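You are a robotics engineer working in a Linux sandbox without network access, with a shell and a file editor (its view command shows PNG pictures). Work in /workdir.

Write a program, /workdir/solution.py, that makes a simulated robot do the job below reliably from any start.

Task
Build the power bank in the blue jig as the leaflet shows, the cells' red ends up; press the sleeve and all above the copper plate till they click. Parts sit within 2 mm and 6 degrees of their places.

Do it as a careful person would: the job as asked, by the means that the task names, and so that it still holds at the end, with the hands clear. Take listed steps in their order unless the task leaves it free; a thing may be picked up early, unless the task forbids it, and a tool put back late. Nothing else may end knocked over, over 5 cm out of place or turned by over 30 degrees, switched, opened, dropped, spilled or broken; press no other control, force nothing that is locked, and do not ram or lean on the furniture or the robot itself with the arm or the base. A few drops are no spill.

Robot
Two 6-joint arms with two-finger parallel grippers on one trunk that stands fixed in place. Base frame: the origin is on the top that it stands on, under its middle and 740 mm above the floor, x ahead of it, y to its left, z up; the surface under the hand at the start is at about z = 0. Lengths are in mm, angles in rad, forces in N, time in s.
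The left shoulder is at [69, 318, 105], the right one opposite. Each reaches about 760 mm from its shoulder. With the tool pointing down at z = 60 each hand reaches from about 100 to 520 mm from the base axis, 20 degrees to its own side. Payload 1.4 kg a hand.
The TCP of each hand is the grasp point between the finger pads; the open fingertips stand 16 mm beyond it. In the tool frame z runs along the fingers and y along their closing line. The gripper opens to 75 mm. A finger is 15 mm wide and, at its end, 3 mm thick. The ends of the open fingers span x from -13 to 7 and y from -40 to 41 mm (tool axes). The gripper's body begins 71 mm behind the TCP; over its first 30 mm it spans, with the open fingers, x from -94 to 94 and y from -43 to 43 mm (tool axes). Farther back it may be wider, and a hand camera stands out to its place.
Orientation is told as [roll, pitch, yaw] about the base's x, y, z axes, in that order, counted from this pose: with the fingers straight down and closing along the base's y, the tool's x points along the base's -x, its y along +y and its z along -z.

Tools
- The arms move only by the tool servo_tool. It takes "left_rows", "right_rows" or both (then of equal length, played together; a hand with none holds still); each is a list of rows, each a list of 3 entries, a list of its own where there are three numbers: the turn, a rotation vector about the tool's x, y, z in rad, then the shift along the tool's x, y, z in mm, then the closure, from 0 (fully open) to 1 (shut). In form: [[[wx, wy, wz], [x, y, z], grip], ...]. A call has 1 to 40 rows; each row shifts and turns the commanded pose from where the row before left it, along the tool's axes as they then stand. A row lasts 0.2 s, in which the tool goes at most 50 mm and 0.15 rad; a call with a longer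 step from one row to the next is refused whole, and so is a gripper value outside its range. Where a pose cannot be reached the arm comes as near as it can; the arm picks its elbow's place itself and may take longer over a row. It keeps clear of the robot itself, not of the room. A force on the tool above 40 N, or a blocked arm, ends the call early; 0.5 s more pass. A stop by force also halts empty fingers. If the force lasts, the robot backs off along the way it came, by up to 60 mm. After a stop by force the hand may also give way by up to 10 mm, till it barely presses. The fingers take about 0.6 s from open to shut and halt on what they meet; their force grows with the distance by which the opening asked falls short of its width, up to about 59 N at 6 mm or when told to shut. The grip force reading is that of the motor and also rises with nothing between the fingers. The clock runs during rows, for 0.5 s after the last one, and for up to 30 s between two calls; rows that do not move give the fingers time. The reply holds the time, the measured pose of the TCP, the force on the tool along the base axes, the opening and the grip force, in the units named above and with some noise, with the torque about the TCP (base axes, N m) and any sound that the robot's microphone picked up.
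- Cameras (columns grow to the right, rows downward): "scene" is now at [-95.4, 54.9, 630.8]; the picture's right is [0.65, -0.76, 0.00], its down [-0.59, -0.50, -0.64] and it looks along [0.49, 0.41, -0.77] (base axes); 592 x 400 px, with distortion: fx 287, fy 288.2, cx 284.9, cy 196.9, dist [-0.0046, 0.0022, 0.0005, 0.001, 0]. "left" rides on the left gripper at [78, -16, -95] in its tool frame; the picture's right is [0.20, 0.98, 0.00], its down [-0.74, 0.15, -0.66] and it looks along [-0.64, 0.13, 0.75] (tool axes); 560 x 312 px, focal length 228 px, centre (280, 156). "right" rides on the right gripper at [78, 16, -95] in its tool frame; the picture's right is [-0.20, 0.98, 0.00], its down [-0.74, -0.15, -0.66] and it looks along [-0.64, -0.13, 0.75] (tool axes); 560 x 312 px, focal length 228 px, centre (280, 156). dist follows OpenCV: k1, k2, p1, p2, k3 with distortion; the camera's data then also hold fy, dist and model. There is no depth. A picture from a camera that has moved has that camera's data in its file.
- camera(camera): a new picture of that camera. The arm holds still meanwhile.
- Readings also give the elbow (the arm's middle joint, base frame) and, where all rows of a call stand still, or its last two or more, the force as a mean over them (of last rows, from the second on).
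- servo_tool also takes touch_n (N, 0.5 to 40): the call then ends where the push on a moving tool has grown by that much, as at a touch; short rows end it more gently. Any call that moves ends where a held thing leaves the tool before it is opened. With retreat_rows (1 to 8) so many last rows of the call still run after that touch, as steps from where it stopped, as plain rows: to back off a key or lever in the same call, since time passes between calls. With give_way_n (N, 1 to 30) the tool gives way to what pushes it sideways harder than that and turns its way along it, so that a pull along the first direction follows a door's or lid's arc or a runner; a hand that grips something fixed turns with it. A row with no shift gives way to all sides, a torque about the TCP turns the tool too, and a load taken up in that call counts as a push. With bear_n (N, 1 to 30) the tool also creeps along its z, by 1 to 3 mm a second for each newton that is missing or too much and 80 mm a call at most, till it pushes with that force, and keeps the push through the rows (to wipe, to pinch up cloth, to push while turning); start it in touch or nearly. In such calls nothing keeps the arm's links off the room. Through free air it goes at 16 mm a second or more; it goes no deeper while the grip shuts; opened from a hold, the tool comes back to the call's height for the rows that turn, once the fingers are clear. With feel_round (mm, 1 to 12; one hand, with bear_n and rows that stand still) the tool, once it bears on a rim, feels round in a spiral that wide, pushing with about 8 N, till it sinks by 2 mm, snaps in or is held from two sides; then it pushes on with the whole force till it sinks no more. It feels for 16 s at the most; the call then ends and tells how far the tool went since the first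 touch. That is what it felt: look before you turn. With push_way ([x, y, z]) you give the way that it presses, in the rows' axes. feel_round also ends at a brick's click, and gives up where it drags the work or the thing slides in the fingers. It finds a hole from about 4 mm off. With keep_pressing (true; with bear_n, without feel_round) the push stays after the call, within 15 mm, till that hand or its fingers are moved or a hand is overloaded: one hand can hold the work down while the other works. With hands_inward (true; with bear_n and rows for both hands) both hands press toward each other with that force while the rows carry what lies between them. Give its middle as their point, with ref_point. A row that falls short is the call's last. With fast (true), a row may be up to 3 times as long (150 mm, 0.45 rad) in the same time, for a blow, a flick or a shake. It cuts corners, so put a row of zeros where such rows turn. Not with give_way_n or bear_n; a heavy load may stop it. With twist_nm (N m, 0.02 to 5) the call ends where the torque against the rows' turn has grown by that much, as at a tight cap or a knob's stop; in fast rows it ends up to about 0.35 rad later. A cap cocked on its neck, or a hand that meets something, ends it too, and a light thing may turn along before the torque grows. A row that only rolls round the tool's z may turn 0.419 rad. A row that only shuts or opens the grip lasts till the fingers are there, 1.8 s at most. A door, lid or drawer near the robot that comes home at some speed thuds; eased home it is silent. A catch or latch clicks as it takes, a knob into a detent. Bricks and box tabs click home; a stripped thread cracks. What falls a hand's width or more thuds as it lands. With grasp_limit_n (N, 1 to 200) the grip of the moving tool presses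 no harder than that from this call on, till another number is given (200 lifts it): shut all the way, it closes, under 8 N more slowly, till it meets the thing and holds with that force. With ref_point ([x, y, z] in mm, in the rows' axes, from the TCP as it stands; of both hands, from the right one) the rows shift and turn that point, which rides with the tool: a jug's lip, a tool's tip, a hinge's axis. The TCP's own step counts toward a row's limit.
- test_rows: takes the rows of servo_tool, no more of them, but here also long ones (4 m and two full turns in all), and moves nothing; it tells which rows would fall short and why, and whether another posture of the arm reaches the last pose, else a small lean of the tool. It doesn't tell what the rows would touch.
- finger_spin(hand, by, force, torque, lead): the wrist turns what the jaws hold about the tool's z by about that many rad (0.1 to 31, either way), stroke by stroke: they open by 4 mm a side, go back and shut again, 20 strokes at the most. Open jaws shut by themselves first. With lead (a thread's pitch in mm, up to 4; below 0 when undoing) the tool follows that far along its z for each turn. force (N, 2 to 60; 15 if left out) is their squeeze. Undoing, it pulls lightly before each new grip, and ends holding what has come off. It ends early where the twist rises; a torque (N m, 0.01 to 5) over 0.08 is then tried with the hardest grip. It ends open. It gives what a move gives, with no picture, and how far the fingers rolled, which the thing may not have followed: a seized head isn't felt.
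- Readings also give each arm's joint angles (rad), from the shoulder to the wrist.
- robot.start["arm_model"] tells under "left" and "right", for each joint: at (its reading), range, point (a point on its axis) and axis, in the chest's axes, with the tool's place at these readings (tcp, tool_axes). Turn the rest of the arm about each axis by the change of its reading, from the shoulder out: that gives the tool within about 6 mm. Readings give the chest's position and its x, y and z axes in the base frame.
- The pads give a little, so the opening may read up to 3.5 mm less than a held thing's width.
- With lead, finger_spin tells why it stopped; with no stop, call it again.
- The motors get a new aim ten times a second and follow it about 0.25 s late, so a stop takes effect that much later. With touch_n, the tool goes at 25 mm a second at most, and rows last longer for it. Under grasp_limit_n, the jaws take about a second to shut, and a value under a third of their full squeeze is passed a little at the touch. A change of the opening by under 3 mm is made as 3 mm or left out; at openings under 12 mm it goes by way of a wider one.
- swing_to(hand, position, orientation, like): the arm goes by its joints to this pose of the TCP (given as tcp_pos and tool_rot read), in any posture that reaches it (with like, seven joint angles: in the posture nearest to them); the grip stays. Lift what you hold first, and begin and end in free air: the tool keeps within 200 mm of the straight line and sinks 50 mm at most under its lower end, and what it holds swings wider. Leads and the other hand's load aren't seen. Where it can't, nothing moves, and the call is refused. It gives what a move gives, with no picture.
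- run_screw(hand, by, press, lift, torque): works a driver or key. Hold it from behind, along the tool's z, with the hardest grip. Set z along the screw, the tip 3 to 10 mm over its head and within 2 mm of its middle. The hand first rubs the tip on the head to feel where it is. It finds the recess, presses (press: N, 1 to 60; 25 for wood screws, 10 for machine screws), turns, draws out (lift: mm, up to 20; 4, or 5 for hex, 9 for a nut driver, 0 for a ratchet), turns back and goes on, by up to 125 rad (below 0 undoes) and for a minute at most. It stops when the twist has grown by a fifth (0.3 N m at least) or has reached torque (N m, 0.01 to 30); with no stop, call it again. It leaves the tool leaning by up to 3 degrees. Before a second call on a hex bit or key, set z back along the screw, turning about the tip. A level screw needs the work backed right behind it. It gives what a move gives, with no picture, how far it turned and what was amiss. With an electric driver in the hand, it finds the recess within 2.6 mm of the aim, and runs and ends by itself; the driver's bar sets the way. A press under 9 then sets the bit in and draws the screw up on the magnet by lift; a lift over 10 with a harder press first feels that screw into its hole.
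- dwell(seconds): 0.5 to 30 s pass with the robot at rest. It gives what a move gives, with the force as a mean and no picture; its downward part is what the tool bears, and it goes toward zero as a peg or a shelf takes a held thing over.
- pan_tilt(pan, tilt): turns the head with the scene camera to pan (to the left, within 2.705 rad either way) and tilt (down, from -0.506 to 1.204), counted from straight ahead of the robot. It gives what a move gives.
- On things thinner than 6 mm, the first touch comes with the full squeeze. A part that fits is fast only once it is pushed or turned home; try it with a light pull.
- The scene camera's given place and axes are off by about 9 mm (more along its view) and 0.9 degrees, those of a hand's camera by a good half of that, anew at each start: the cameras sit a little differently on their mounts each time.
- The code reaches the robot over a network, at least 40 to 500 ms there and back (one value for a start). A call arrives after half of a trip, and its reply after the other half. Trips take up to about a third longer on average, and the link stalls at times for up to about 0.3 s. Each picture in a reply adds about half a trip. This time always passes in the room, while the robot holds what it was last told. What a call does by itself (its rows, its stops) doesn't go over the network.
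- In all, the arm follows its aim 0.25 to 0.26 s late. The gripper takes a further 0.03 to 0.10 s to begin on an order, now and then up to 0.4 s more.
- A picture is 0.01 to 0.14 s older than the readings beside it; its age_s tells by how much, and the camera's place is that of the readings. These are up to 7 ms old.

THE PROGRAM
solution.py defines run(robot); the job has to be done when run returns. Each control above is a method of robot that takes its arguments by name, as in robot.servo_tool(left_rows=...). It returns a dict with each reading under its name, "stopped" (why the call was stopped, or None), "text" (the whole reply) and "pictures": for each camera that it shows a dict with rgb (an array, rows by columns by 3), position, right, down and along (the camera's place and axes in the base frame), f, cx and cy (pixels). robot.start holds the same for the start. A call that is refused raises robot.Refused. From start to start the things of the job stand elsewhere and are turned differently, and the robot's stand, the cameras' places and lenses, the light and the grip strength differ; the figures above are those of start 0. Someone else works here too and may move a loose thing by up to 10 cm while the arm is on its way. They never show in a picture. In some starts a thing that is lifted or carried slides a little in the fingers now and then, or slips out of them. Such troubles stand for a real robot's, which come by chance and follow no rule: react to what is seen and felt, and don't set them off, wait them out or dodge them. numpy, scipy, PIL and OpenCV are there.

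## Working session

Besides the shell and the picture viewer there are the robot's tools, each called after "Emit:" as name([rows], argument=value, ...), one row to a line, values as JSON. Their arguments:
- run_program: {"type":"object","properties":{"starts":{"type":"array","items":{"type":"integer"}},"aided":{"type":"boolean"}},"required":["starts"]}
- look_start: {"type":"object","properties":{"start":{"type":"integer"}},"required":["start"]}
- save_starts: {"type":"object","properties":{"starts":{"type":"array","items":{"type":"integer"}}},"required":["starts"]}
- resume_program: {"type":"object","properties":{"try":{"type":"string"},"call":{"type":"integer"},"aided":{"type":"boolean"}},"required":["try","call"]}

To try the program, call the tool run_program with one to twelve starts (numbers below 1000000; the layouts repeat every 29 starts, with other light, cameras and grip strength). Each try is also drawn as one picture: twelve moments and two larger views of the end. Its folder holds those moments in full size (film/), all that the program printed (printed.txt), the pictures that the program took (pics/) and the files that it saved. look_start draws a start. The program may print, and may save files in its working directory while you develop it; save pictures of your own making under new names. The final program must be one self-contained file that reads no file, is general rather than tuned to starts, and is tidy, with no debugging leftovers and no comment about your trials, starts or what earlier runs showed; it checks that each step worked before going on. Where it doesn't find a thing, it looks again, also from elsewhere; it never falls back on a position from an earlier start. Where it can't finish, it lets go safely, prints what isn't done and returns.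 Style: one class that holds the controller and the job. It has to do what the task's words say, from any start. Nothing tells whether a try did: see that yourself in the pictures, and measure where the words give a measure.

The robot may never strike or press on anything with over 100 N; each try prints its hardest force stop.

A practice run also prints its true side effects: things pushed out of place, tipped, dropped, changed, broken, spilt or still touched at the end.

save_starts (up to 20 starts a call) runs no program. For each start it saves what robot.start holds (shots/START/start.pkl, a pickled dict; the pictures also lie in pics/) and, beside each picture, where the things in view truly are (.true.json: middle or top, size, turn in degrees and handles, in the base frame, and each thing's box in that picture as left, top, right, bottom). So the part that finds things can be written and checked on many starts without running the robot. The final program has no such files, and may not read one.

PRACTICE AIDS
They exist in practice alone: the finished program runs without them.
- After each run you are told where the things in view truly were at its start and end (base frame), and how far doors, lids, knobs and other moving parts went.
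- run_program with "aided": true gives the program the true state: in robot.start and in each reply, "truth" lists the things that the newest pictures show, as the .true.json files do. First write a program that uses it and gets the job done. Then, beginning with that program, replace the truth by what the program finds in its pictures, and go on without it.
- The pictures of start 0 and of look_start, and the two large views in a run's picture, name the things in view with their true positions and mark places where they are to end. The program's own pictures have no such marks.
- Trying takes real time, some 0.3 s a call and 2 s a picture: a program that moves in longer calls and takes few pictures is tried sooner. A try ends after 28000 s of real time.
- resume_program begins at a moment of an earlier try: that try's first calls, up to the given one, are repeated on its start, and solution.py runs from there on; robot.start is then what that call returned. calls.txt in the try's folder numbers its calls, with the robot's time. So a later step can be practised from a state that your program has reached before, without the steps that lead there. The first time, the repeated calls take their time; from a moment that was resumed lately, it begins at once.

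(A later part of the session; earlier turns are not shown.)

View /workdir/view/m0.png

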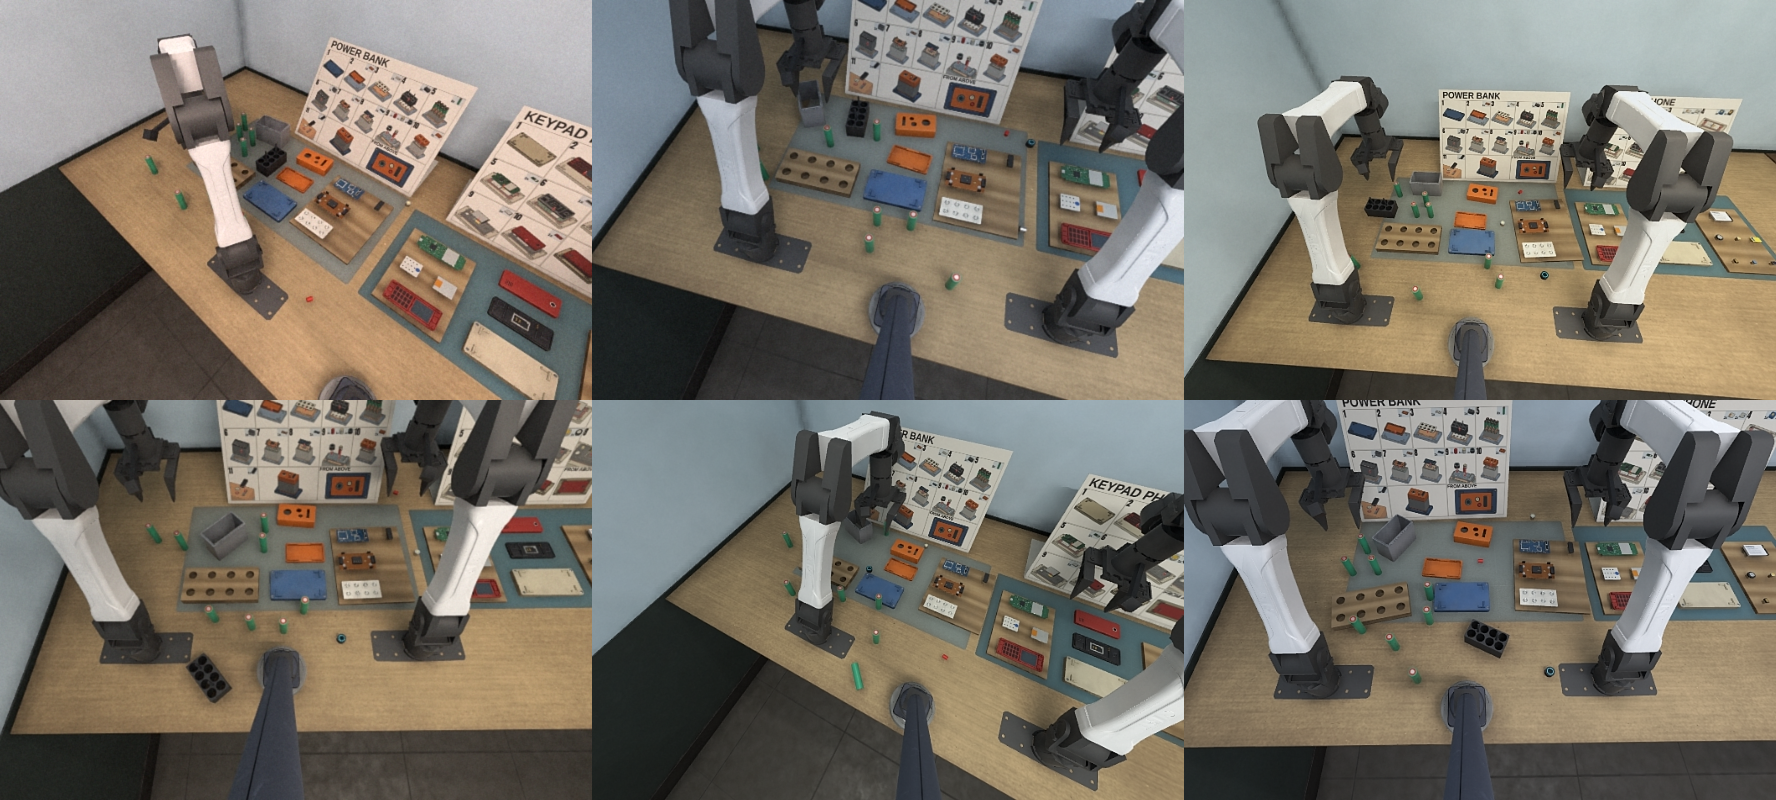

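View /workdir/view/m6.png

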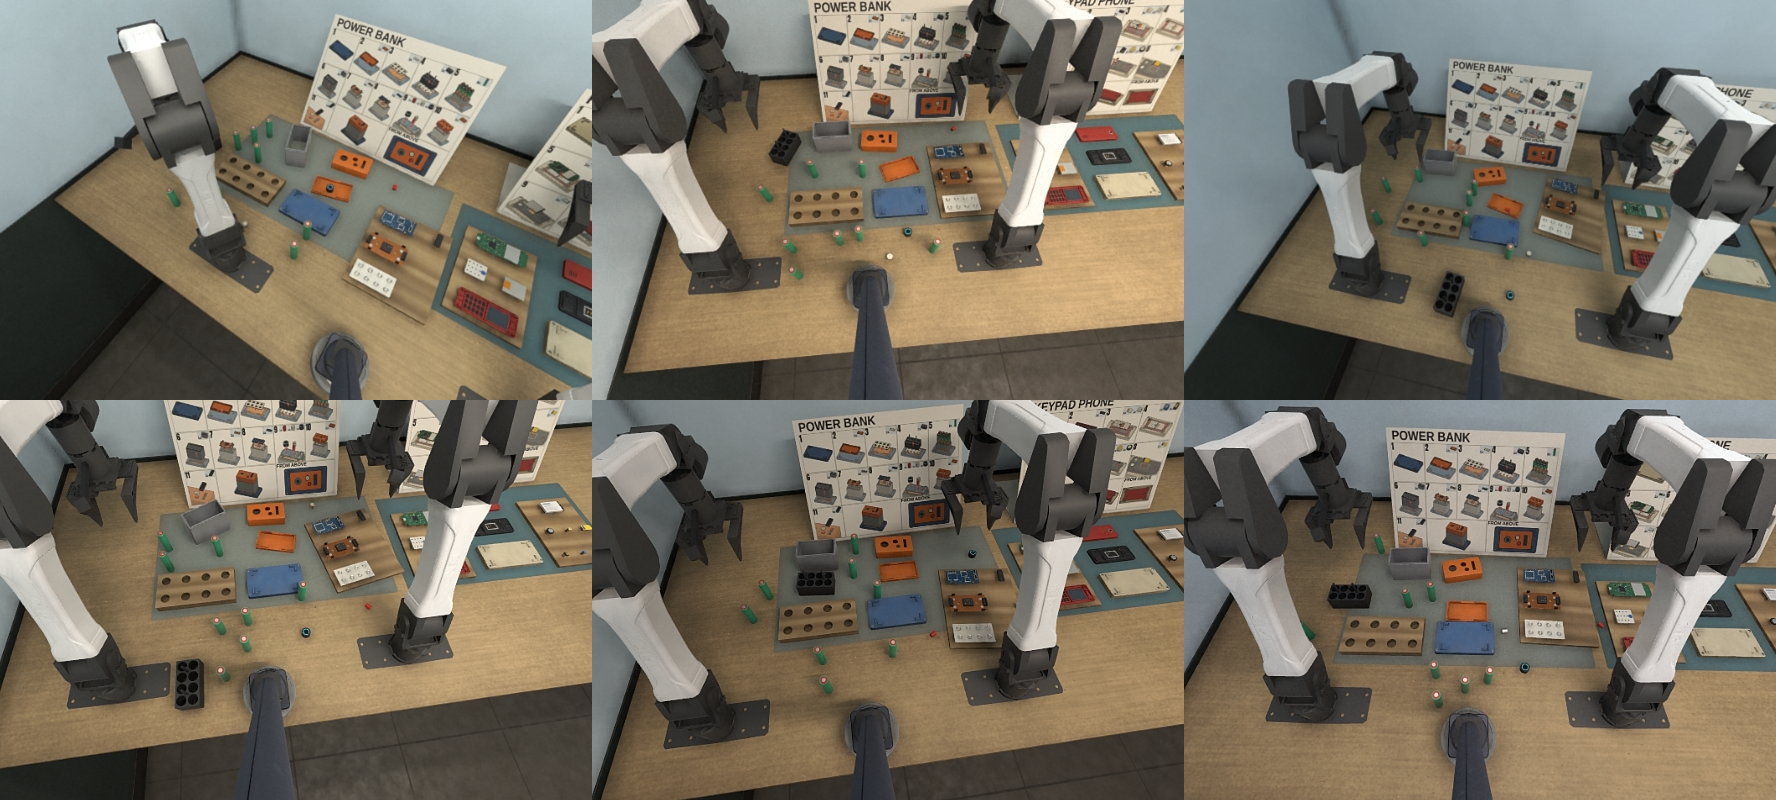

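View /workdir/view/m12.png

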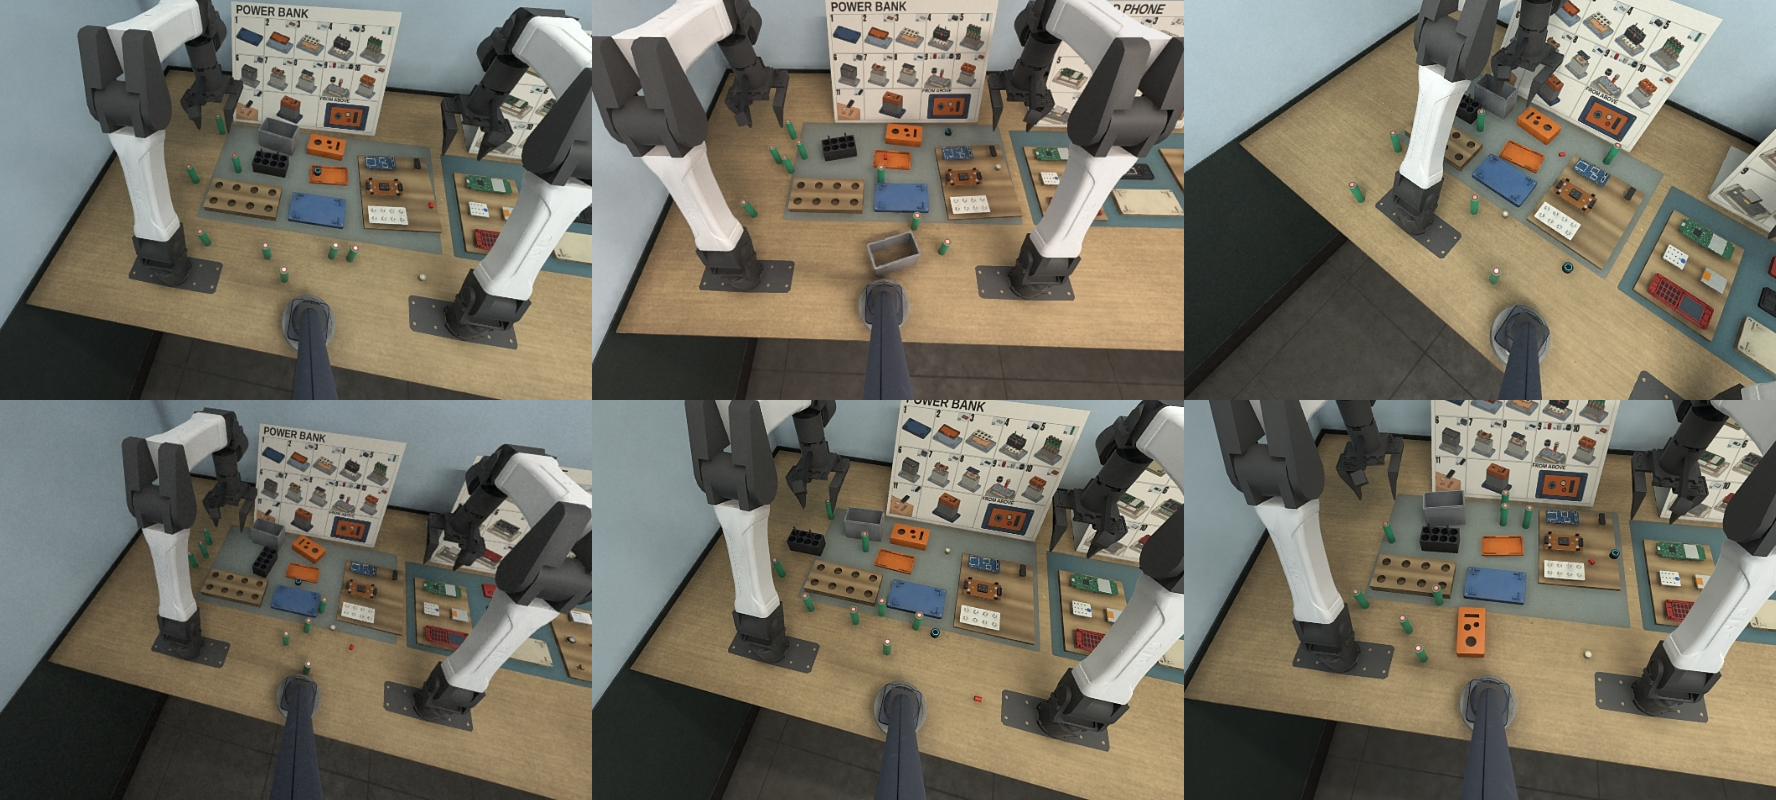

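View /workdir/view/m18.png

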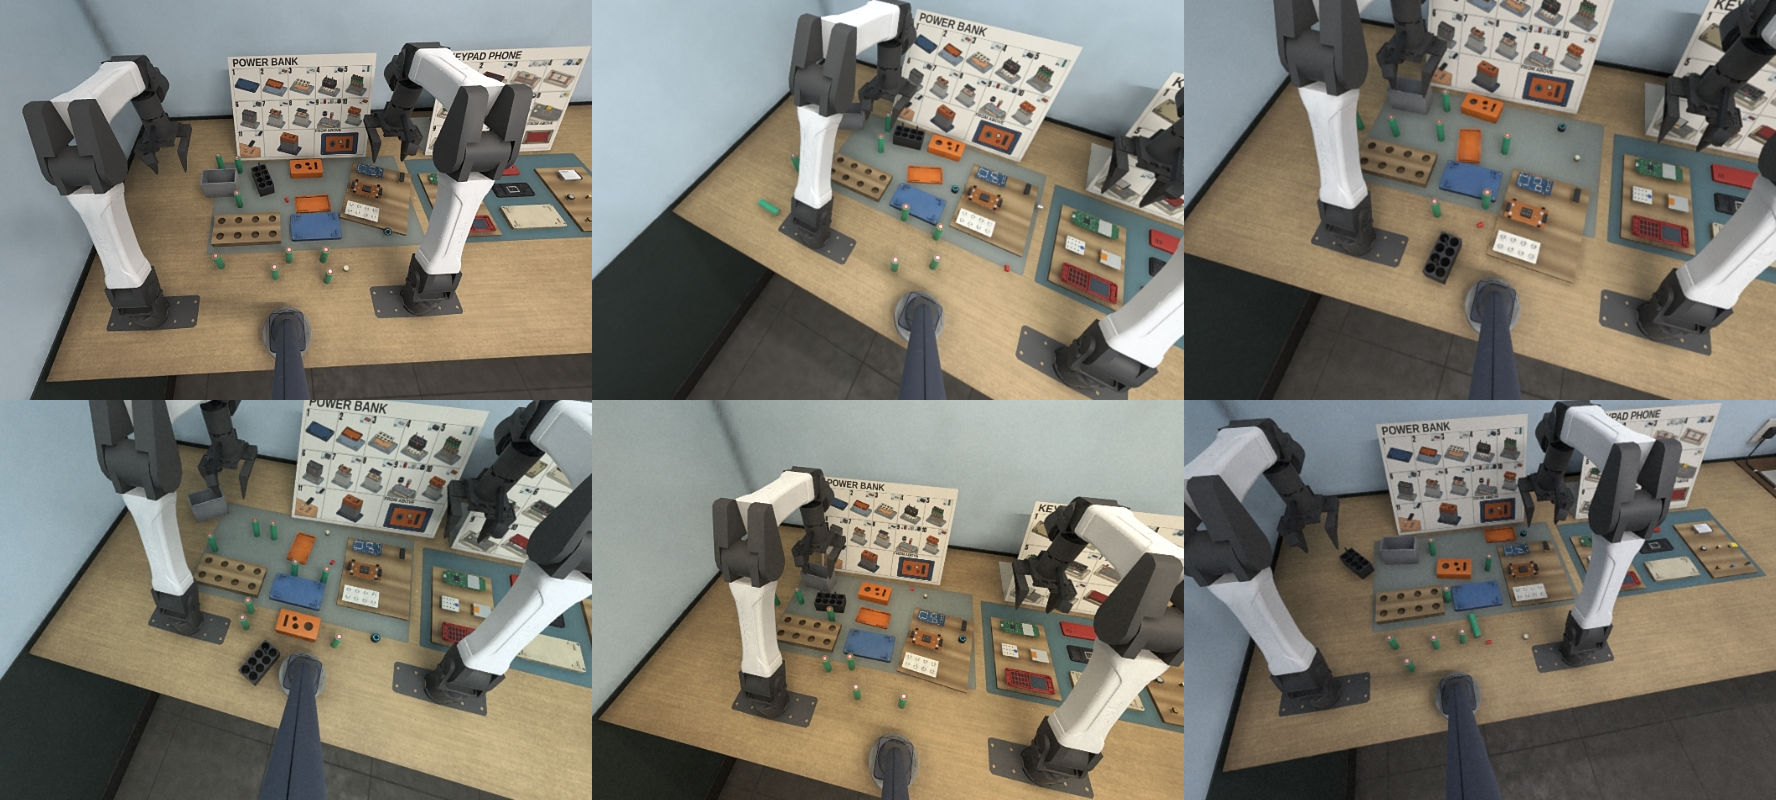

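View /workdir/view/m24.png

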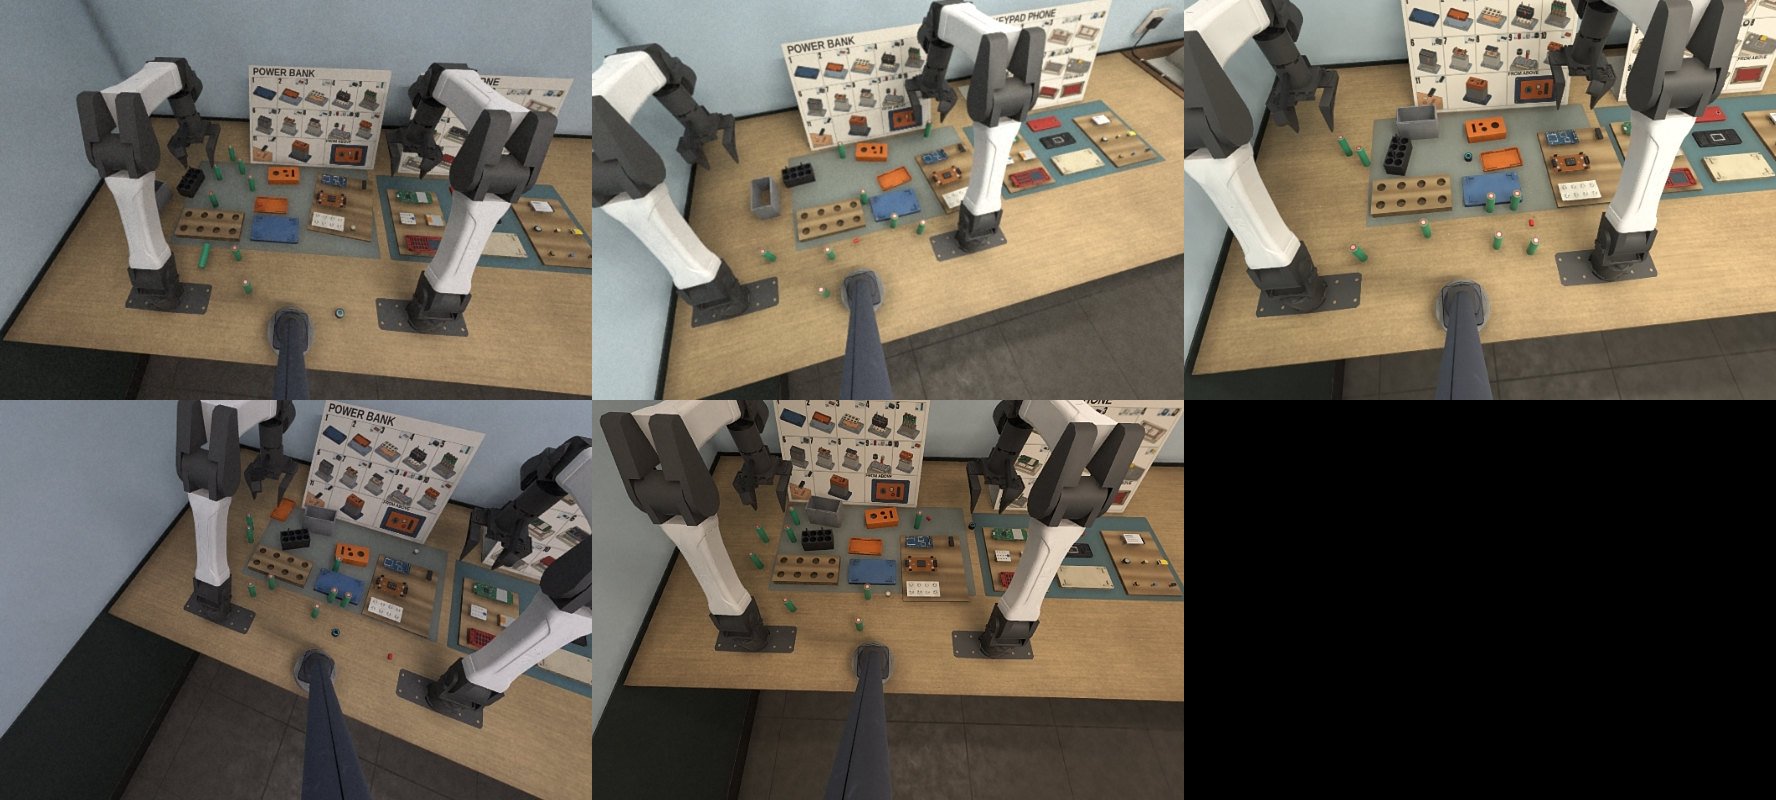

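```bash
cd /workdir; cat > solution.py <<'E'
import numpy as np, pickle, time
from scipy.spatial.transform import Rotation as Rot
R0=np.diag([-1.,1,-1])
def rot(rpy): return Rot.from_euler('xyz',rpy).as_matrix()@R0
def run(robot):
    S={'r':robot.start}
    def pose(h): return np.array(S['r'][h+'_tcp_pos']),rot(S['r'][h+'_tool_rot'])
    def go(h,p,rpy,g=0,**kw):
        p0,Ra=pose(h); Rb=rot(rpy); p=np.array(p,float)
        w=Rot.from_matrix(Ra.T@Rb).as_rotvec()
        n=int(max(1,np.ceil(np.linalg.norm(p-p0)/30),np.ceil(np.linalg.norm(w)/0.1)))
        rows=[];R=Ra
        for i in range(n):
            rows.append([list(w/n),list(R.T@(p-p0)/n),g]); R=R@Rot.from_rotvec(w/n).as_matrix()
        r=robot.servo_tool(**{h+'_rows':rows},**kw); S['r']=r
        print(h,p,rpy,'->',r[h+'_tcp_pos'],r[h+'_tool_rot'],r['stopped'],r['clock'],list(r['pictures']))
        return r
    r=go('left',[350,200,200],[0,0,0])
    print(r['text']); print([k for k in r])
    print(r.get('truth'))
    for z,x in [(270,480),(190,440),(110,410)]:
        for y in (130,50,-30,-100):
            go('left',[x,y,z],[0,-0.7,0])
            r=robot.camera(camera='left')
        go('left',[x-40,130,z],[0,-0.7,0])
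    print(r['text']); print([k for k in r])
E
```

```text
(no output)
```

Emit:
run_program(starts=[11], aided=true)

```text
start 11: the program ran to its end; ended at 26 s after 28 calls; force stops 0; side effects: none; picture: runs/004_start11/film.png
truly, at the start (base frame, mm): bottom cap middle [281.0, 6.0, 5.0], turned -91.0 degrees; spring plate middle [231.0, -173.0, 18.0], turned -92.0 degrees; cell frame middle [308.0, 293.0, 38.0], turned -89.0 degrees; round cell middle [472.0, 250.0, 33.0], turned 80.0 degrees; round cell middle [318.0, 94.0, 33.0], turned 111.0 degrees; round cell middle [95.0, 8.0, 33.0], turned -47.0 degrees; round cell middle [124.0, 70.0, 33.0], turned 70.0 degrees; round cell middle [209.0, 365.0, 33.0], turned -18.0 degrees; round cell middle [115.0, -40.0, 33.0], turned -118.0 degrees; round cell middle [298.0, 150.0, 33.0], turned -54.0 degrees; round cell middle [66.0, 61.0, 33.0], turned -138.0 degrees; copper contact plate middle [308.0, -176.0, 21.0], turned -92.0 degrees; outer sleeve middle [405.0, 154.0, 33.0], turned -86.0 degrees; charging board middle [386.0, -180.0, 21.0], turned -92.0 degrees; charge indicator middle [141.0, -121.0, 6.0], turned 106.0 degrees; torch module middle [229.0, -82.0, 6.0], turned 10.0 degrees
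truly, at the end (base frame, mm): bottom cap middle [281.0, 6.0, 5.0], turned -91.0 degrees; spring plate middle [231.0, -173.0, 18.0], turned -92.0 degrees; cell frame middle [308.0, 293.0, 38.0], turned -89.0 degrees; round cell middle [472.0, 250.0, 33.0], turned 80.0 degrees; round cell middle [318.0, 94.0, 33.0], turned 111.0 degrees; round cell middle [95.0, 8.0, 33.0], turned -47.0 degrees; round cell middle [124.0, 70.0, 33.0], turned 70.0 degrees; round cell middle [209.0, 365.0, 33.0], turned -18.0 degrees; round cell middle [115.0, -40.0, 33.0], turned -118.0 degrees; round cell middle [298.0, 150.0, 33.0], turned -54.0 degrees; round cell middle [66.0, 61.0, 33.0], turned -138.0 degrees; copper contact plate middle [308.0, -176.0, 21.0], turned -92.0 degrees; outer sleeve middle [405.0, 154.0, 33.0], turned -86.0 degrees; charging board middle [386.0, -180.0, 21.0], turned -92.0 degrees; charge indicator middle [141.0, -121.0, 6.0], turned 106.0 degrees; torch module middle [229.0, -82.0, 6.0], turned 10.0 degrees
_z': [0.0, 65.0]}, {'name': 'round cell', 'centre': [298.0, 150.0, 33.0], 'size': [18.0, 18.0, 65.0], 'yaw': -54.0, 'tilt': 0, 'foot_top_z': [0.0, 65.0]}, {'name': 'round cell', 'centre': [66.0, 61.0, 33.0], 'size': [18.0, 18.0, 65.0], 'yaw': -138.0, 'tilt': 0, 'foot_top_z': [0.0, 65.0]}, {'name': 'copper contact plate', 'centre': [308.0, -176.0, 21.0], 'size': [89.0, 45.0, 10.0], 'yaw': -92.0, 'tilt': 0, 'foot_top_z': [16.0, 27.0]}, {'name': 'outer sleeve', 'centre': [405.0, 154.0, 33.0], 'size': [100.0, 56.0, 65.0], 'yaw': -86.0, 'tilt': 0, 'foot_top_z': [0.0, 65.0]}, {'name': 'charging board', 'centre': [386.0, -180.0, 21.0], 'size': [80.0, 40.0, 10.0], 'yaw': -92.0, 'tilt': 0, 'foot_top_z': [16.0, 26.0]}, {'name': 'charge indicator', 'centre':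 [141.0, -121.0, 6.0], 'size': [20.0, 20.0, 12.0], 'yaw': 106.0, 'tilt': 0, 'foot_top_z': [0.0, 12.0]}, {'name': 'torch module', 'centre': [229.0, -82.0, 6.0], 'size': [13.0, 13.0, 12.0], 'yaw': 10.0, 'tilt': 90, 'foot_top_z': [-1.0, 14.0]}]
left [480. 130. 270.] [0, -0.7, 0] -> [478.2, 130.1, 271.9] [0.0, -0.7, 0.005] None 3.8 []
left [480.  50. 270.] [0, -0.7, 0] -> [478.0, 74.4, 276.2] [-0.017, -0.719, 0.011] None 5.4 []
left [480. -30. 270.] [0, -0.7, 0] -> [477.3, 67.2, 270.8] [-0.012, -0.714, 0.003] None 6.5 []
left [ 480. -100.  270.] [0, -0.7, 0] -> [476.6, 63.4, 265.9] [-0.003, -0.705, -0.002] None 7.6 []
left [440. 130. 270.] [0, -0.7, 0] -> [440.3, 128.5, 266.1] [0.005, -0.698, 0.0] None 9.2 []
left [440. 130. 190.] [0, -0.7, 0] -> [440.0, 128.7, 192.3] [0.004, -0.704, 0.004] None 10.5 []
left [440.  50. 190.] [0, -0.7, 0] -> [439.4, 50.7, 192.5] [-0.019, -0.707, 0.002] None 12.1 []
left [440. -30. 190.] [0, -0.7, 0] -> [441.4, -29.5, 190.4] [0.004, -0.698, -0.002] None 13.8 []
left [ 440. -100.  190.] [0, -0.7, 0] -> [439.8, -58.6, 191.4] [-0.007, -0.7, 0.002] None 15.3 []
left [400. 130. 190.] [0, -0.7, 0] -> [399.5, 130.1, 188.7] [0.014, -0.698, 0.002] None 17.8 []
left [410. 130. 110.] [0, -0.7, 0] -> [408.2, 130.3, 113.2] [-0.003, -0.703, 0.005] None 19.1 []
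left [410.  50. 110.] [0, -0.7, 0] -> [410.7, 49.2, 106.9] [-0.005, -0.698, -0.009] None 20.6 []
left [410. -30. 110.] [0, -0.7, 0] -> [409.2, -29.3, 109.4] [0.005, -0.698, -0.005] None 22.2 []
left [ 410. -100.  110.] [0, -0.7, 0] -> [411.2, -100.7, 110.6] [-0.003, -0.698, 0.007] None 23.7 []
left [370. 130. 110.] [0, -0.7, 0] -> [369.2, 130.6, 109.6] [0.012, -0.698, -0.002] None 26.3 []
taken
['stopped', 'text', 'taken', 'truth', 'pictures']
```

```bash
cd /workdir; ls runs/004_start11 runs/004_start11/*/; cut -c1-600 runs/004_start11/printed.txt | head -40; head -5 runs/004_start11/calls.txt | cut -c1-300
```

```text
runs/004_start11:
calls.txt
film
film.png
pics
printed.txt
solution.py

runs/004_start11/film/:
00_0s.png
01_5s.png
02_5s.png
03_10s.png
04_10s.png
05_16s.png
06_16s.png
07_21s.png
08_21s.png
09_26s.png
10_26s.png
11_26s.png

runs/004_start11/pics/:
000_left.json
000_left.png
000_right.json
000_right.png
000_scene.json
000_scene.png
003_left.json
003_left.png
006_left.json
006_left.png
008_left.json
008_left.png
010_left.json
010_left.png
014_left.json
014_left.png
016_left.json
016_left.png
018_left.json
018_left.png
020_left.json
020_left.png
024_left.json
024_left.png
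027_left.json
027_left.png
029_left.json
029_left.png
031_left.json
031_left.png
left [350. 200. 200.] [0, 0, 0] -> [369.7, 239.3, 160.5] [-0.005, 0.002, -0.005] None 1.4 []
clock: 1.4
left_tcp_pos: [369.7, 239.3, 160.5]
left_tool_rot: [-0.005, 0.002, -0.005]
left_force: [1.5, -0.1, -1.4]
left_moment: [-0.03, -0.02, -0.02]
left_opening: 74.9
left_gripper_force: 0.2
left_joint angles: [0.168, 0.354, 0.0, 1.265, 1.522, 1.566, 0.162]
left_elbow: [170.0, 281.0, 352.8]
left hand out of reach, approached as far as the arm can: row 4 (row 4: joint 4 at its end (1 is at the shoulder); short by 29.0 mm and 0.0 rad)
right_tcp_pos: [398.3, -296.1, 119.0]
right_tool_rot: [0.007, 0.033, -0.002]
right_force: [0.3, 0.4, 0.5]
right_moment: [0.0, 0.01, -0.02]
right_opening: 74.9
right_gripper_force: 0.2
right_joint angles: [0.007, 0.466, 0.0, 1.278, 1.431, 1.564, 0.009]
right_elbow: [199.1, -299.1, 340.8]
left joints allow a turn about the tool's z of: [2.269, -1.92]
chest position: [-0.1, -0.2, 104.9]
chest axes: [[1.0, 0.0, 0.0], [0.0, 1.0, 0.0], [0.0, 0.0, 1.0]]
head pan, tilt: [0.007, 1.002]
['stopped', 'text', 'clock', 'left_tcp_pos', 'left_tool_rot', 'left_force', 'left_moment', 'left_opening', 'left_gripper_force', 'left_joint angles', 'left_elbow', 'left hand out of reach, approached as far as the arm can', 'right_tcp_pos', 'right_tool_rot', 'right_force', 'right_moment', 'right_opening', 'right_gripper_force', 'right_joint angles', 'right_elbow', "left joints allow a turn about the tool's z of", 'chest position', 'chest axes', 'head pan, tilt', 'truth', 'pictures']
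[{'name': 'bottom cap', 'centre': [281.0, 6.0, 5.0], 'size': [100.0, 56.0, 10.0], 'yaw': -91.0, 'tilt': 0, 'foot_top_z': [0.0, 11.0]}, {'name': 'spring plate', 'centre': [231.0, -173.0, 18.0], 'size': [89.0, 45.0, 5.0], 'yaw': -92.0, 'tilt': 0, 'foot_top_z': [16.0, 21.0]}, {'name': 'cell frame', 'centre': [308.0, 293.0, 38.0], 'size': [89.0, 45.0, 75.0], 'yaw': -89.0, 'tilt': 0, 'foot_top_z': [0.0, 75.0]}, {'name': 'round cell', 'centre': [472.0, 250.0, 33.0], 'size': [18.0, 18.0, 65.0], 'yaw': 80.0, 'tilt': 0, 'foot_top_z': [0.0, 65.0]}, {'name': 'round cell', 'centre': [318.0, 94.0, 33.0], '
left [480. 130. 270.] [0, -0.7, 0] -> [478.2, 130.1, 271.9] [0.0, -0.7, 0.005] None 3.8 []
left [480.  50. 270.] [0, -0.7, 0] -> [478.0, 74.4, 276.2] [-0.017, -0.719, 0.011] None 5.4 []
left [480. -30. 270.] [0, -0.7, 0] -> [477.3, 67.2, 270.8] [-0.012, -0.714, 0.003] None 6.5 []
left [ 480. -100.  270.] [0, -0.7, 0] -> [476.6, 63.4, 265.9] [-0.003, -0.705, -0.002] None 7.6 []
left [440. 130. 270.] [0, -0.7, 0] -> [440.3, 128.5, 266.1] [0.005, -0.698, 0.0] None 9.2 []
left [440. 130. 190.] [0, -0.7, 0] -> [440.0, 128.7, 192.3] [0.004, -0.704, 0.004] None 10.5 []
left [440.  50. 190.] [0, -0.7, 0] -> [439.4, 50.7, 192.5] [-0.019, -0.707, 0.002] None 12.1 []
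left [440. -30. 190.] [0, -0.7, 0] -> [441.4, -29.5, 190.4] [0.004, -0.698, -0.002] None 13.8 []
left [ 440. -100.  190.] [0, -0.7, 0] -> [439.8, -58.6, 191.4] [-0.007, -0.7, 0.002] None 15.3 []
left [400. 130. 190.] [0, -0.7, 0] -> [399.5, 130.1, 188.7] [0.014, -0.698, 0.002] None 17.8 []
left [410. 130. 110.] [0, -0.7, 0] -> [408.2, 130.3, 113.2] [-0.003, -0.703, 0.005] None 19.1 []
left [410.  50. 110.] [0, -0.7, 0] -> [410.7, 49.2, 106.9] [-0.005, -0.698, -0.009] None 20.6 []
left [410. -30. 110.] [0, -0.7, 0] -> [409.2, -29.3, 109.4] [0.005, -0.698, -0.005] None 22.2 []
left [ 410. -100.  110.] [0, -0.7, 0] -> [411.2, -100.7, 110.6] [-0.003, -0.698, 0.007] None 23.7 []
left [370. 130. 110.] [0, -0.7, 0] -> [369.2, 130.6, 109.6] [0.012, -0.698, -0.002] None 26.3 []
1 1.4 s servo_tool
2 3.8 s servo_tool
3 4.0 s camera
4 5.4 s servo_tool
5 5.5 s camera
```

View /workdir/runs/004_start11/film.png

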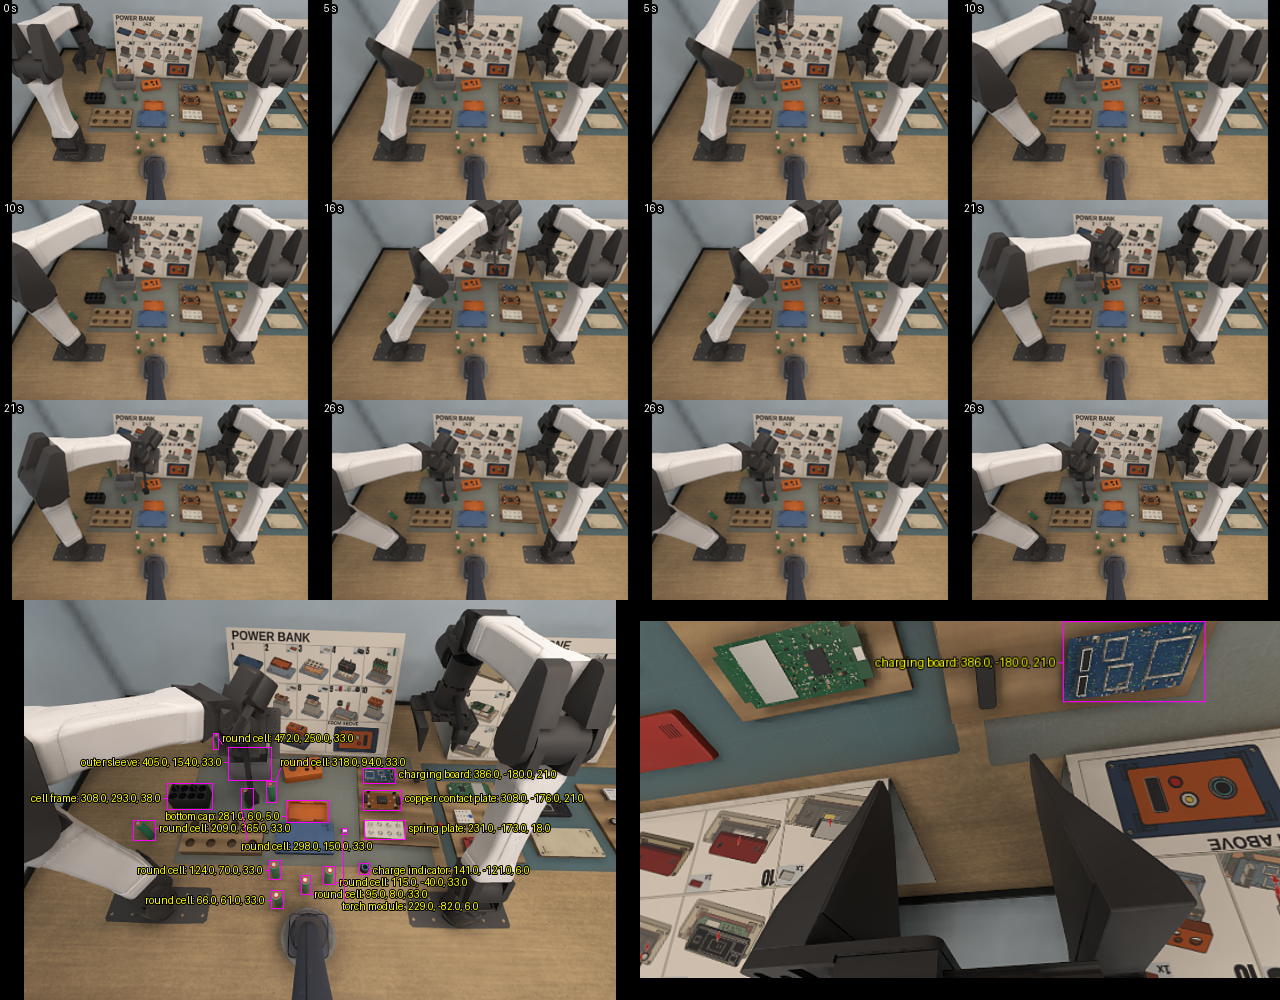

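```bash
cd /workdir; cat > tools/mont.py <<'E'
import sys
from PIL import Image, ImageDraw
# mont.py out cols scale rot files...
out,cols,scale,rot=sys.argv[1],int(sys.argv[2]),float(sys.argv[3]),int(sys.argv[4])
ims=[]
for f in sys.argv[5:]:
    im=Image.open(f).convert('RGB')
    if rot: im=im.rotate(rot)
    im=im.resize((int(im.width*scale),int(im.height*scale)),Image.LANCZOS)
    ImageDraw.Draw(im).text((3,3),f.split('/')[-1],fill=(255,255,0))
    ims.append(im)
w=max(i.width for i in ims);h=max(i.height for i in ims)
M=Image.new('RGB',(w*cols,h*((len(ims)+cols-1)//cols)))
for k,i in enumerate(ims): M.paste(i,(k%cols*w,k//cols*h))
M.save(out)
E
cd runs/004_start11/pics; python3 ../../../tools/mont.py /workdir/view/a.png 3 1 180 003_left.png 006_left.png 014_left.png 016_left.png 018_left.png 020_left.png 024_left.png 027_left.png 029_left.png
```

```text
(no output)
```

View /workdir/view/a.png

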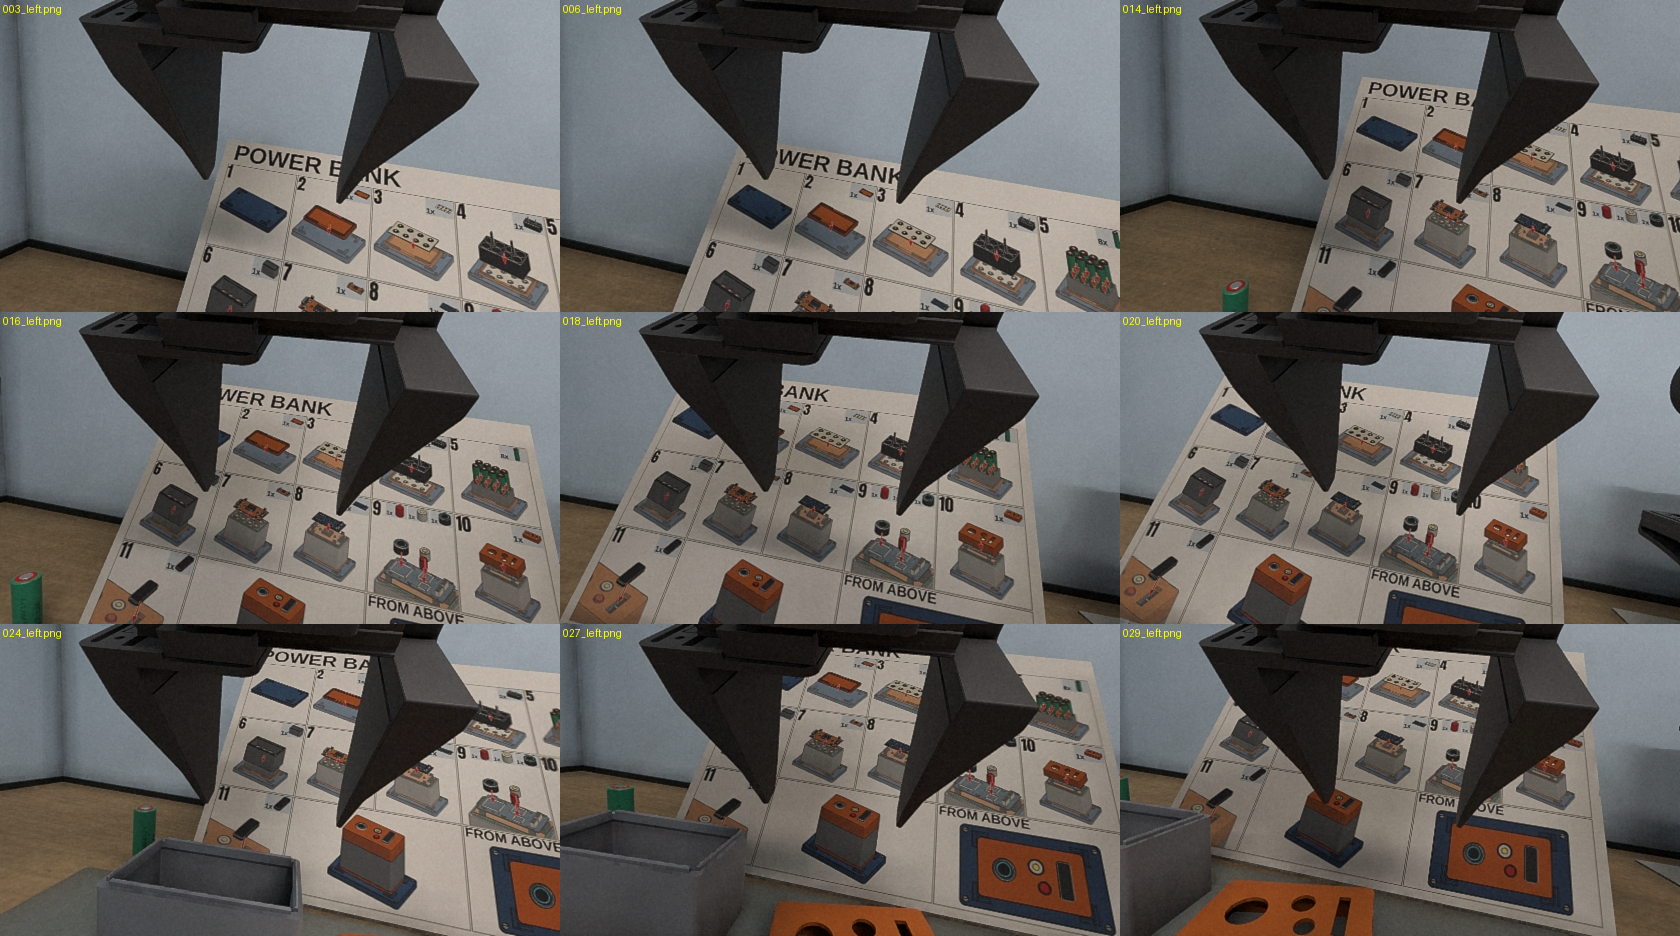

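```bash
cd /workdir; cat > tools/kin0.py <<'E'
import numpy as np, pickle
from scipy.spatial.transform import Rotation as Rot
np.set_printoptions(precision=3,suppress=True,linewidth=150)
R0=np.diag([-1.,1,-1])
def rot(rpy): return Rot.from_euler('xyz',rpy).as_matrix()@R0
for s in (0,1,5):
  st=pickle.load(open(f'shots/{s}/start.pkl','rb'))
  for h in ('left','right'):
    m=st['arm_model'][h]
    idx=[0,1,3,4,5,6]
    at=np.array(m['at'])[idx];P=np.array(m['point'])[idx]+st['chest position'];A=np.array(m['axis'])[idx]
    A/=np.linalg.norm(A,axis=1)[:,None]
    # to the reference config
    q=np.array([0,0,0,0,np.pi/2,0])
    R=np.eye(3);t=np.zeros(3);out=[]
    for i in range(6):
        out.append(np.r_[R@P[i]+t,R@A[i]])
        Ri=Rot.from_rotvec(A[i]*(q[i]-at[i])).as_matrix()
        t=t+R@(P[i]-Ri@P[i]);R=R@Ri
    print(s,h);print(np.array(out));print(R@(np.array(m['tcp'])+st['chest position'])+t);print(R@np.array(m['tool_axes']))
E
python3 tools/kin0.py | head -48; python3 -c "import cv2,scipy,numpy;print(cv2.__version__,scipy.__version__,numpy.__version__)"; pip list 2>/dev/null; which gcc g++ cc
```

```text
0 left
[[ 60.    299.9    64.1     0.      0.     -1.   ]
 [ 80.041 299.84  105.      0.      1.      0.   ]
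 [ 79.972 299.812 368.973   0.      1.      0.   ]
 [ 19.92  299.898 614.008   0.      1.      0.   ]
 [-19.526 299.884 687.994  -1.     -0.      0.   ]
 [ 19.965 299.913 723.325  -0.      0.     -1.   ]]
[ 63.973 299.879 854.314]
[[ 1.     0.    -0.003]
 [-0.     1.    -0.   ]
 [ 0.003  0.     1.   ]]
0 right
[[  60.    -300.1     64.1      0.       0.       1.   ]
 [  80.001 -300.029  105.       0.       1.       0.   ]
 [  79.978 -300.085  368.991    0.       1.      -0.   ]
 [  19.925 -300.092  614.011    0.       1.      -0.   ]
 [ -19.58  -300.128  688.026    1.      -0.       0.   ]
 [  19.946 -300.056  723.365   -0.      -0.       1.   ]]
[  63.918 -300.066  854.289]
[[ 0.998  0.    -0.062]
 [-0.     1.    -0.   ]
 [ 0.062  0.     0.998]]
1 left
[[ 60.    300.     64.2     0.      0.     -1.   ]
 [ 80.001 299.933 105.1     0.      1.      0.   ]
 [ 79.984 299.995 369.089   0.      1.      0.   ]
 [ 19.944 299.988 614.099   0.      1.     -0.   ]
 [-19.536 300.048 688.082  -1.      0.      0.   ]
 [ 20.007 299.992 723.415   0.     -0.     -1.   ]]
[ 63.929 299.979 854.333]
[[ 1.    -0.    -0.032]
 [ 0.     1.    -0.   ]
 [ 0.032  0.     1.   ]]
1 right
[[  60.    -300.      64.2      0.       0.       1.   ]
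 [  80.001 -299.943  105.1     -0.       1.       0.   ]
 [  79.946 -299.991  369.092   -0.       1.      -0.   ]
 [  19.931 -300.005  614.102   -0.       1.       0.   ]
 [ -19.643 -299.976  688.08     1.       0.      -0.   ]
 [  19.946 -299.967  723.349    0.      -0.       1.   ]]
[  63.941 -300.045  854.39 ]
[[ 0.998  0.    -0.058]
 [-0.     1.     0.   ]
 [ 0.058  0.     0.998]]
5 left
[[ 60.1   300.1    64.1     0.      0.     -1.   ]
 [ 80.101 300.033 105.     -0.      1.      0.   ]
 [ 80.072 300.086 368.981  -0.      1.     -0.   ]
4.12.0 1.16.1 2.3.5which: no gcc in (/usr/local/sbin:/usr/local/bin:/usr/sbin:/usr/bin:/sbin:/bin)
which: no g++ in (/usr/local/sbin:/usr/local/bin:/usr/sbin:/usr/bin:/sbin:/bin)
which: no cc in (/usr/local/sbin:/usr/local/bin:/usr/sbin:/usr/bin:/sbin:/bin)
```

```bash
cd /workdir; mkdir -p dev; cat > dev/base0.py <<'E'
import numpy as np, pickle, time, sys, os
from scipy.spatial.transform import Rotation as Rot
R0=np.diag([-1.,1,-1])
def rot(rpy): return Rot.from_euler('xyz',rpy).as_matrix()@R0
def rpy_of(R): return Rot.from_matrix(R@R0).as_euler('xyz')
def rv(w): return Rot.from_rotvec(w).as_matrix()
def Rz(a): return rv([0,0,a])
def Ry(a): return rv([0,a,0])
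def Rx(a): return rv([a,0,0])
SG={'left':-1,'right':1}
LO=np.array([-2.583,-1.535,0.035,-1.535,0.035,-2.059]);HI=np.array([3.019,2.059,3.054,1.535,3.106,2.059])
def fk(h,q):
    s=SG[h]
    R=Rz(s*q[0]);p=np.array([60,-300*s,105.])+R@[20,0,0]
    R=R@Ry(q[1]);p=p+R@[0,0,264]
    R=R@Ry(q[2]);p=p+R@[-60,0,245]
    R=R@Ry(q[3]);p=p+R@[0,0,74]
    R=R@Rx(s*(q[4]-np.pi/2))@Rz(s*q[5])
    return p+R@[44,0,166.35],R
def ik(h,p,R):
    s=SG[h]
    W=np.array(p)-R@[44,0,166.35]-[60,-300*s,105.]
    a=np.arctan2(W[1],W[0]);M=Rz(-a)@R
    th=np.arctan2(M[0,2],M[2,2])%(2*np.pi);b=np.arcsin(-M[1,2]);c=np.arctan2(M[1,0],M[1,1])
    r=np.hypot(W[0],W[1])-20-74*np.sin(th);z=W[2]-74*np.cos(th)
    L1,L2=264,np.hypot(60,245);d=np.hypot(r,z)
    ce=(d*d-L1*L1-L2*L2)/(2*L1*L2)
    if abs(ce)>1: return None
    e=np.arccos(ce);q2=np.arctan2(r,z)-np.arctan2(L2*np.sin(e),L1+L2*ce);q3=e+np.arctan2(60,245)
    return np.array([s*a,q2,q3,th-q2-q3,np.pi/2+s*b,s*c])
def margin(h,p,R):
    q=ik(h,p,R)
    return -9 if q is None else min((q-LO).min(),(HI-q).min())
def tool(yaw,tilt): return Rz(yaw)@Ry(-tilt)@R0
class Bot:
    def __init__(s,robot):
        s.robot=robot;s.r=robot.start;s.log=[('start',{},robot.start)];s.g={'left':0,'right':0}
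        s.out=open('log.txt','w')
    def say(s,*a): print(*a,file=s.out,flush=True)
    def pose(s,h): return np.array(s.r[h+'_tcp_pos']),rot(s.r[h+'_tool_rot'])
    def call(s,name,**kw):
        r=getattr(s.robot,name)(**kw)
        if 'clock' in r: s.r=r
        s.log.append((name,kw,r)); return r
    def save(s): pickle.dump(s.log,open('log.pkl','wb'))
    def go(s,h,p,Rb,g=None,step=30,**kw):
        if g is not None: s.g[h]=g
        p0,Ra=s.pose(h); p=np.array(p,float)
        w=Rot.from_matrix(Ra.T@Rb).as_rotvec()
        n=int(max(1,np.ceil(np.linalg.norm(p-p0)/step),np.ceil(np.linalg.norm(w)/0.1)))
        rows=[];R=Ra
        for i in range(n):
            rows.append([list(w/n),list(R.T@(p-p0)/n),s.g[h]]); R=R@rv(w/n)
        r=s.call('servo_tool',**{h+'_rows':rows},**kw)
        s.say(h,p.round(1),rpy_of(Rb).round(3),'->',r[h+'_tcp_pos'],r[h+'_tool_rot'],r['stopped'],r['clock'],[k for k in r if 'reach' in k])
        return r
    def rows(s,h,rows,**kw):
        r=s.call('servo_tool',**{h+'_rows':[[list(map(float,w)),list(map(float,d)),s.g[h]] for w,d in rows]},**kw)
        s.say(h,len(rows),np.sum([d for w,d in rows],0),'->',r[h+'_tcp_pos'],r[h+'_tool_rot'],r[h+'_joint angles'],r[h+'_force'],r['stopped'],r['clock'])
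        return r
    def cam(s,c): return s.call('camera',camera=c)
E
cat dev/base0.py > solution.py; cat >> solution.py <<'E'
def run(robot):
    b=Bot(robot);Z=[0,0,0];h='left'
    b.say(os.getcwd(),os.cpu_count(),sys.version)
    t=time.time();a=np.random.rand(500,500);[a@a for i in range(20)];b.say('t',time.time()-t)
    b.go(h,[250,80,130],tool(-1.0,0.3))
    b.cam(h)
    for i in range(3): b.rows(h,[(Z,Z)])
    for i in range(3): b.rows(h,[(Z,Z)]*5)
    for ax in range(3):
        for sg in (1,-1):
            b.say('axis',ax,sg)
            for i in range(8):
                d=np.zeros(3);d[ax]=0.5*sg
                b.rows(h,[(Z,d)])
            b.cam(h)
    for d in (2,2,-2,-2,5,-5,10,-10,30,-30):
        b.rows(h,[(Z,[0,d,0])])
    for d in (2,2,-2,-2,5,-5,10,-10,30,-30):
        b.rows(h,[(Z,[d,0,0])])
    b.save()
E
```

```text
(no output)
```

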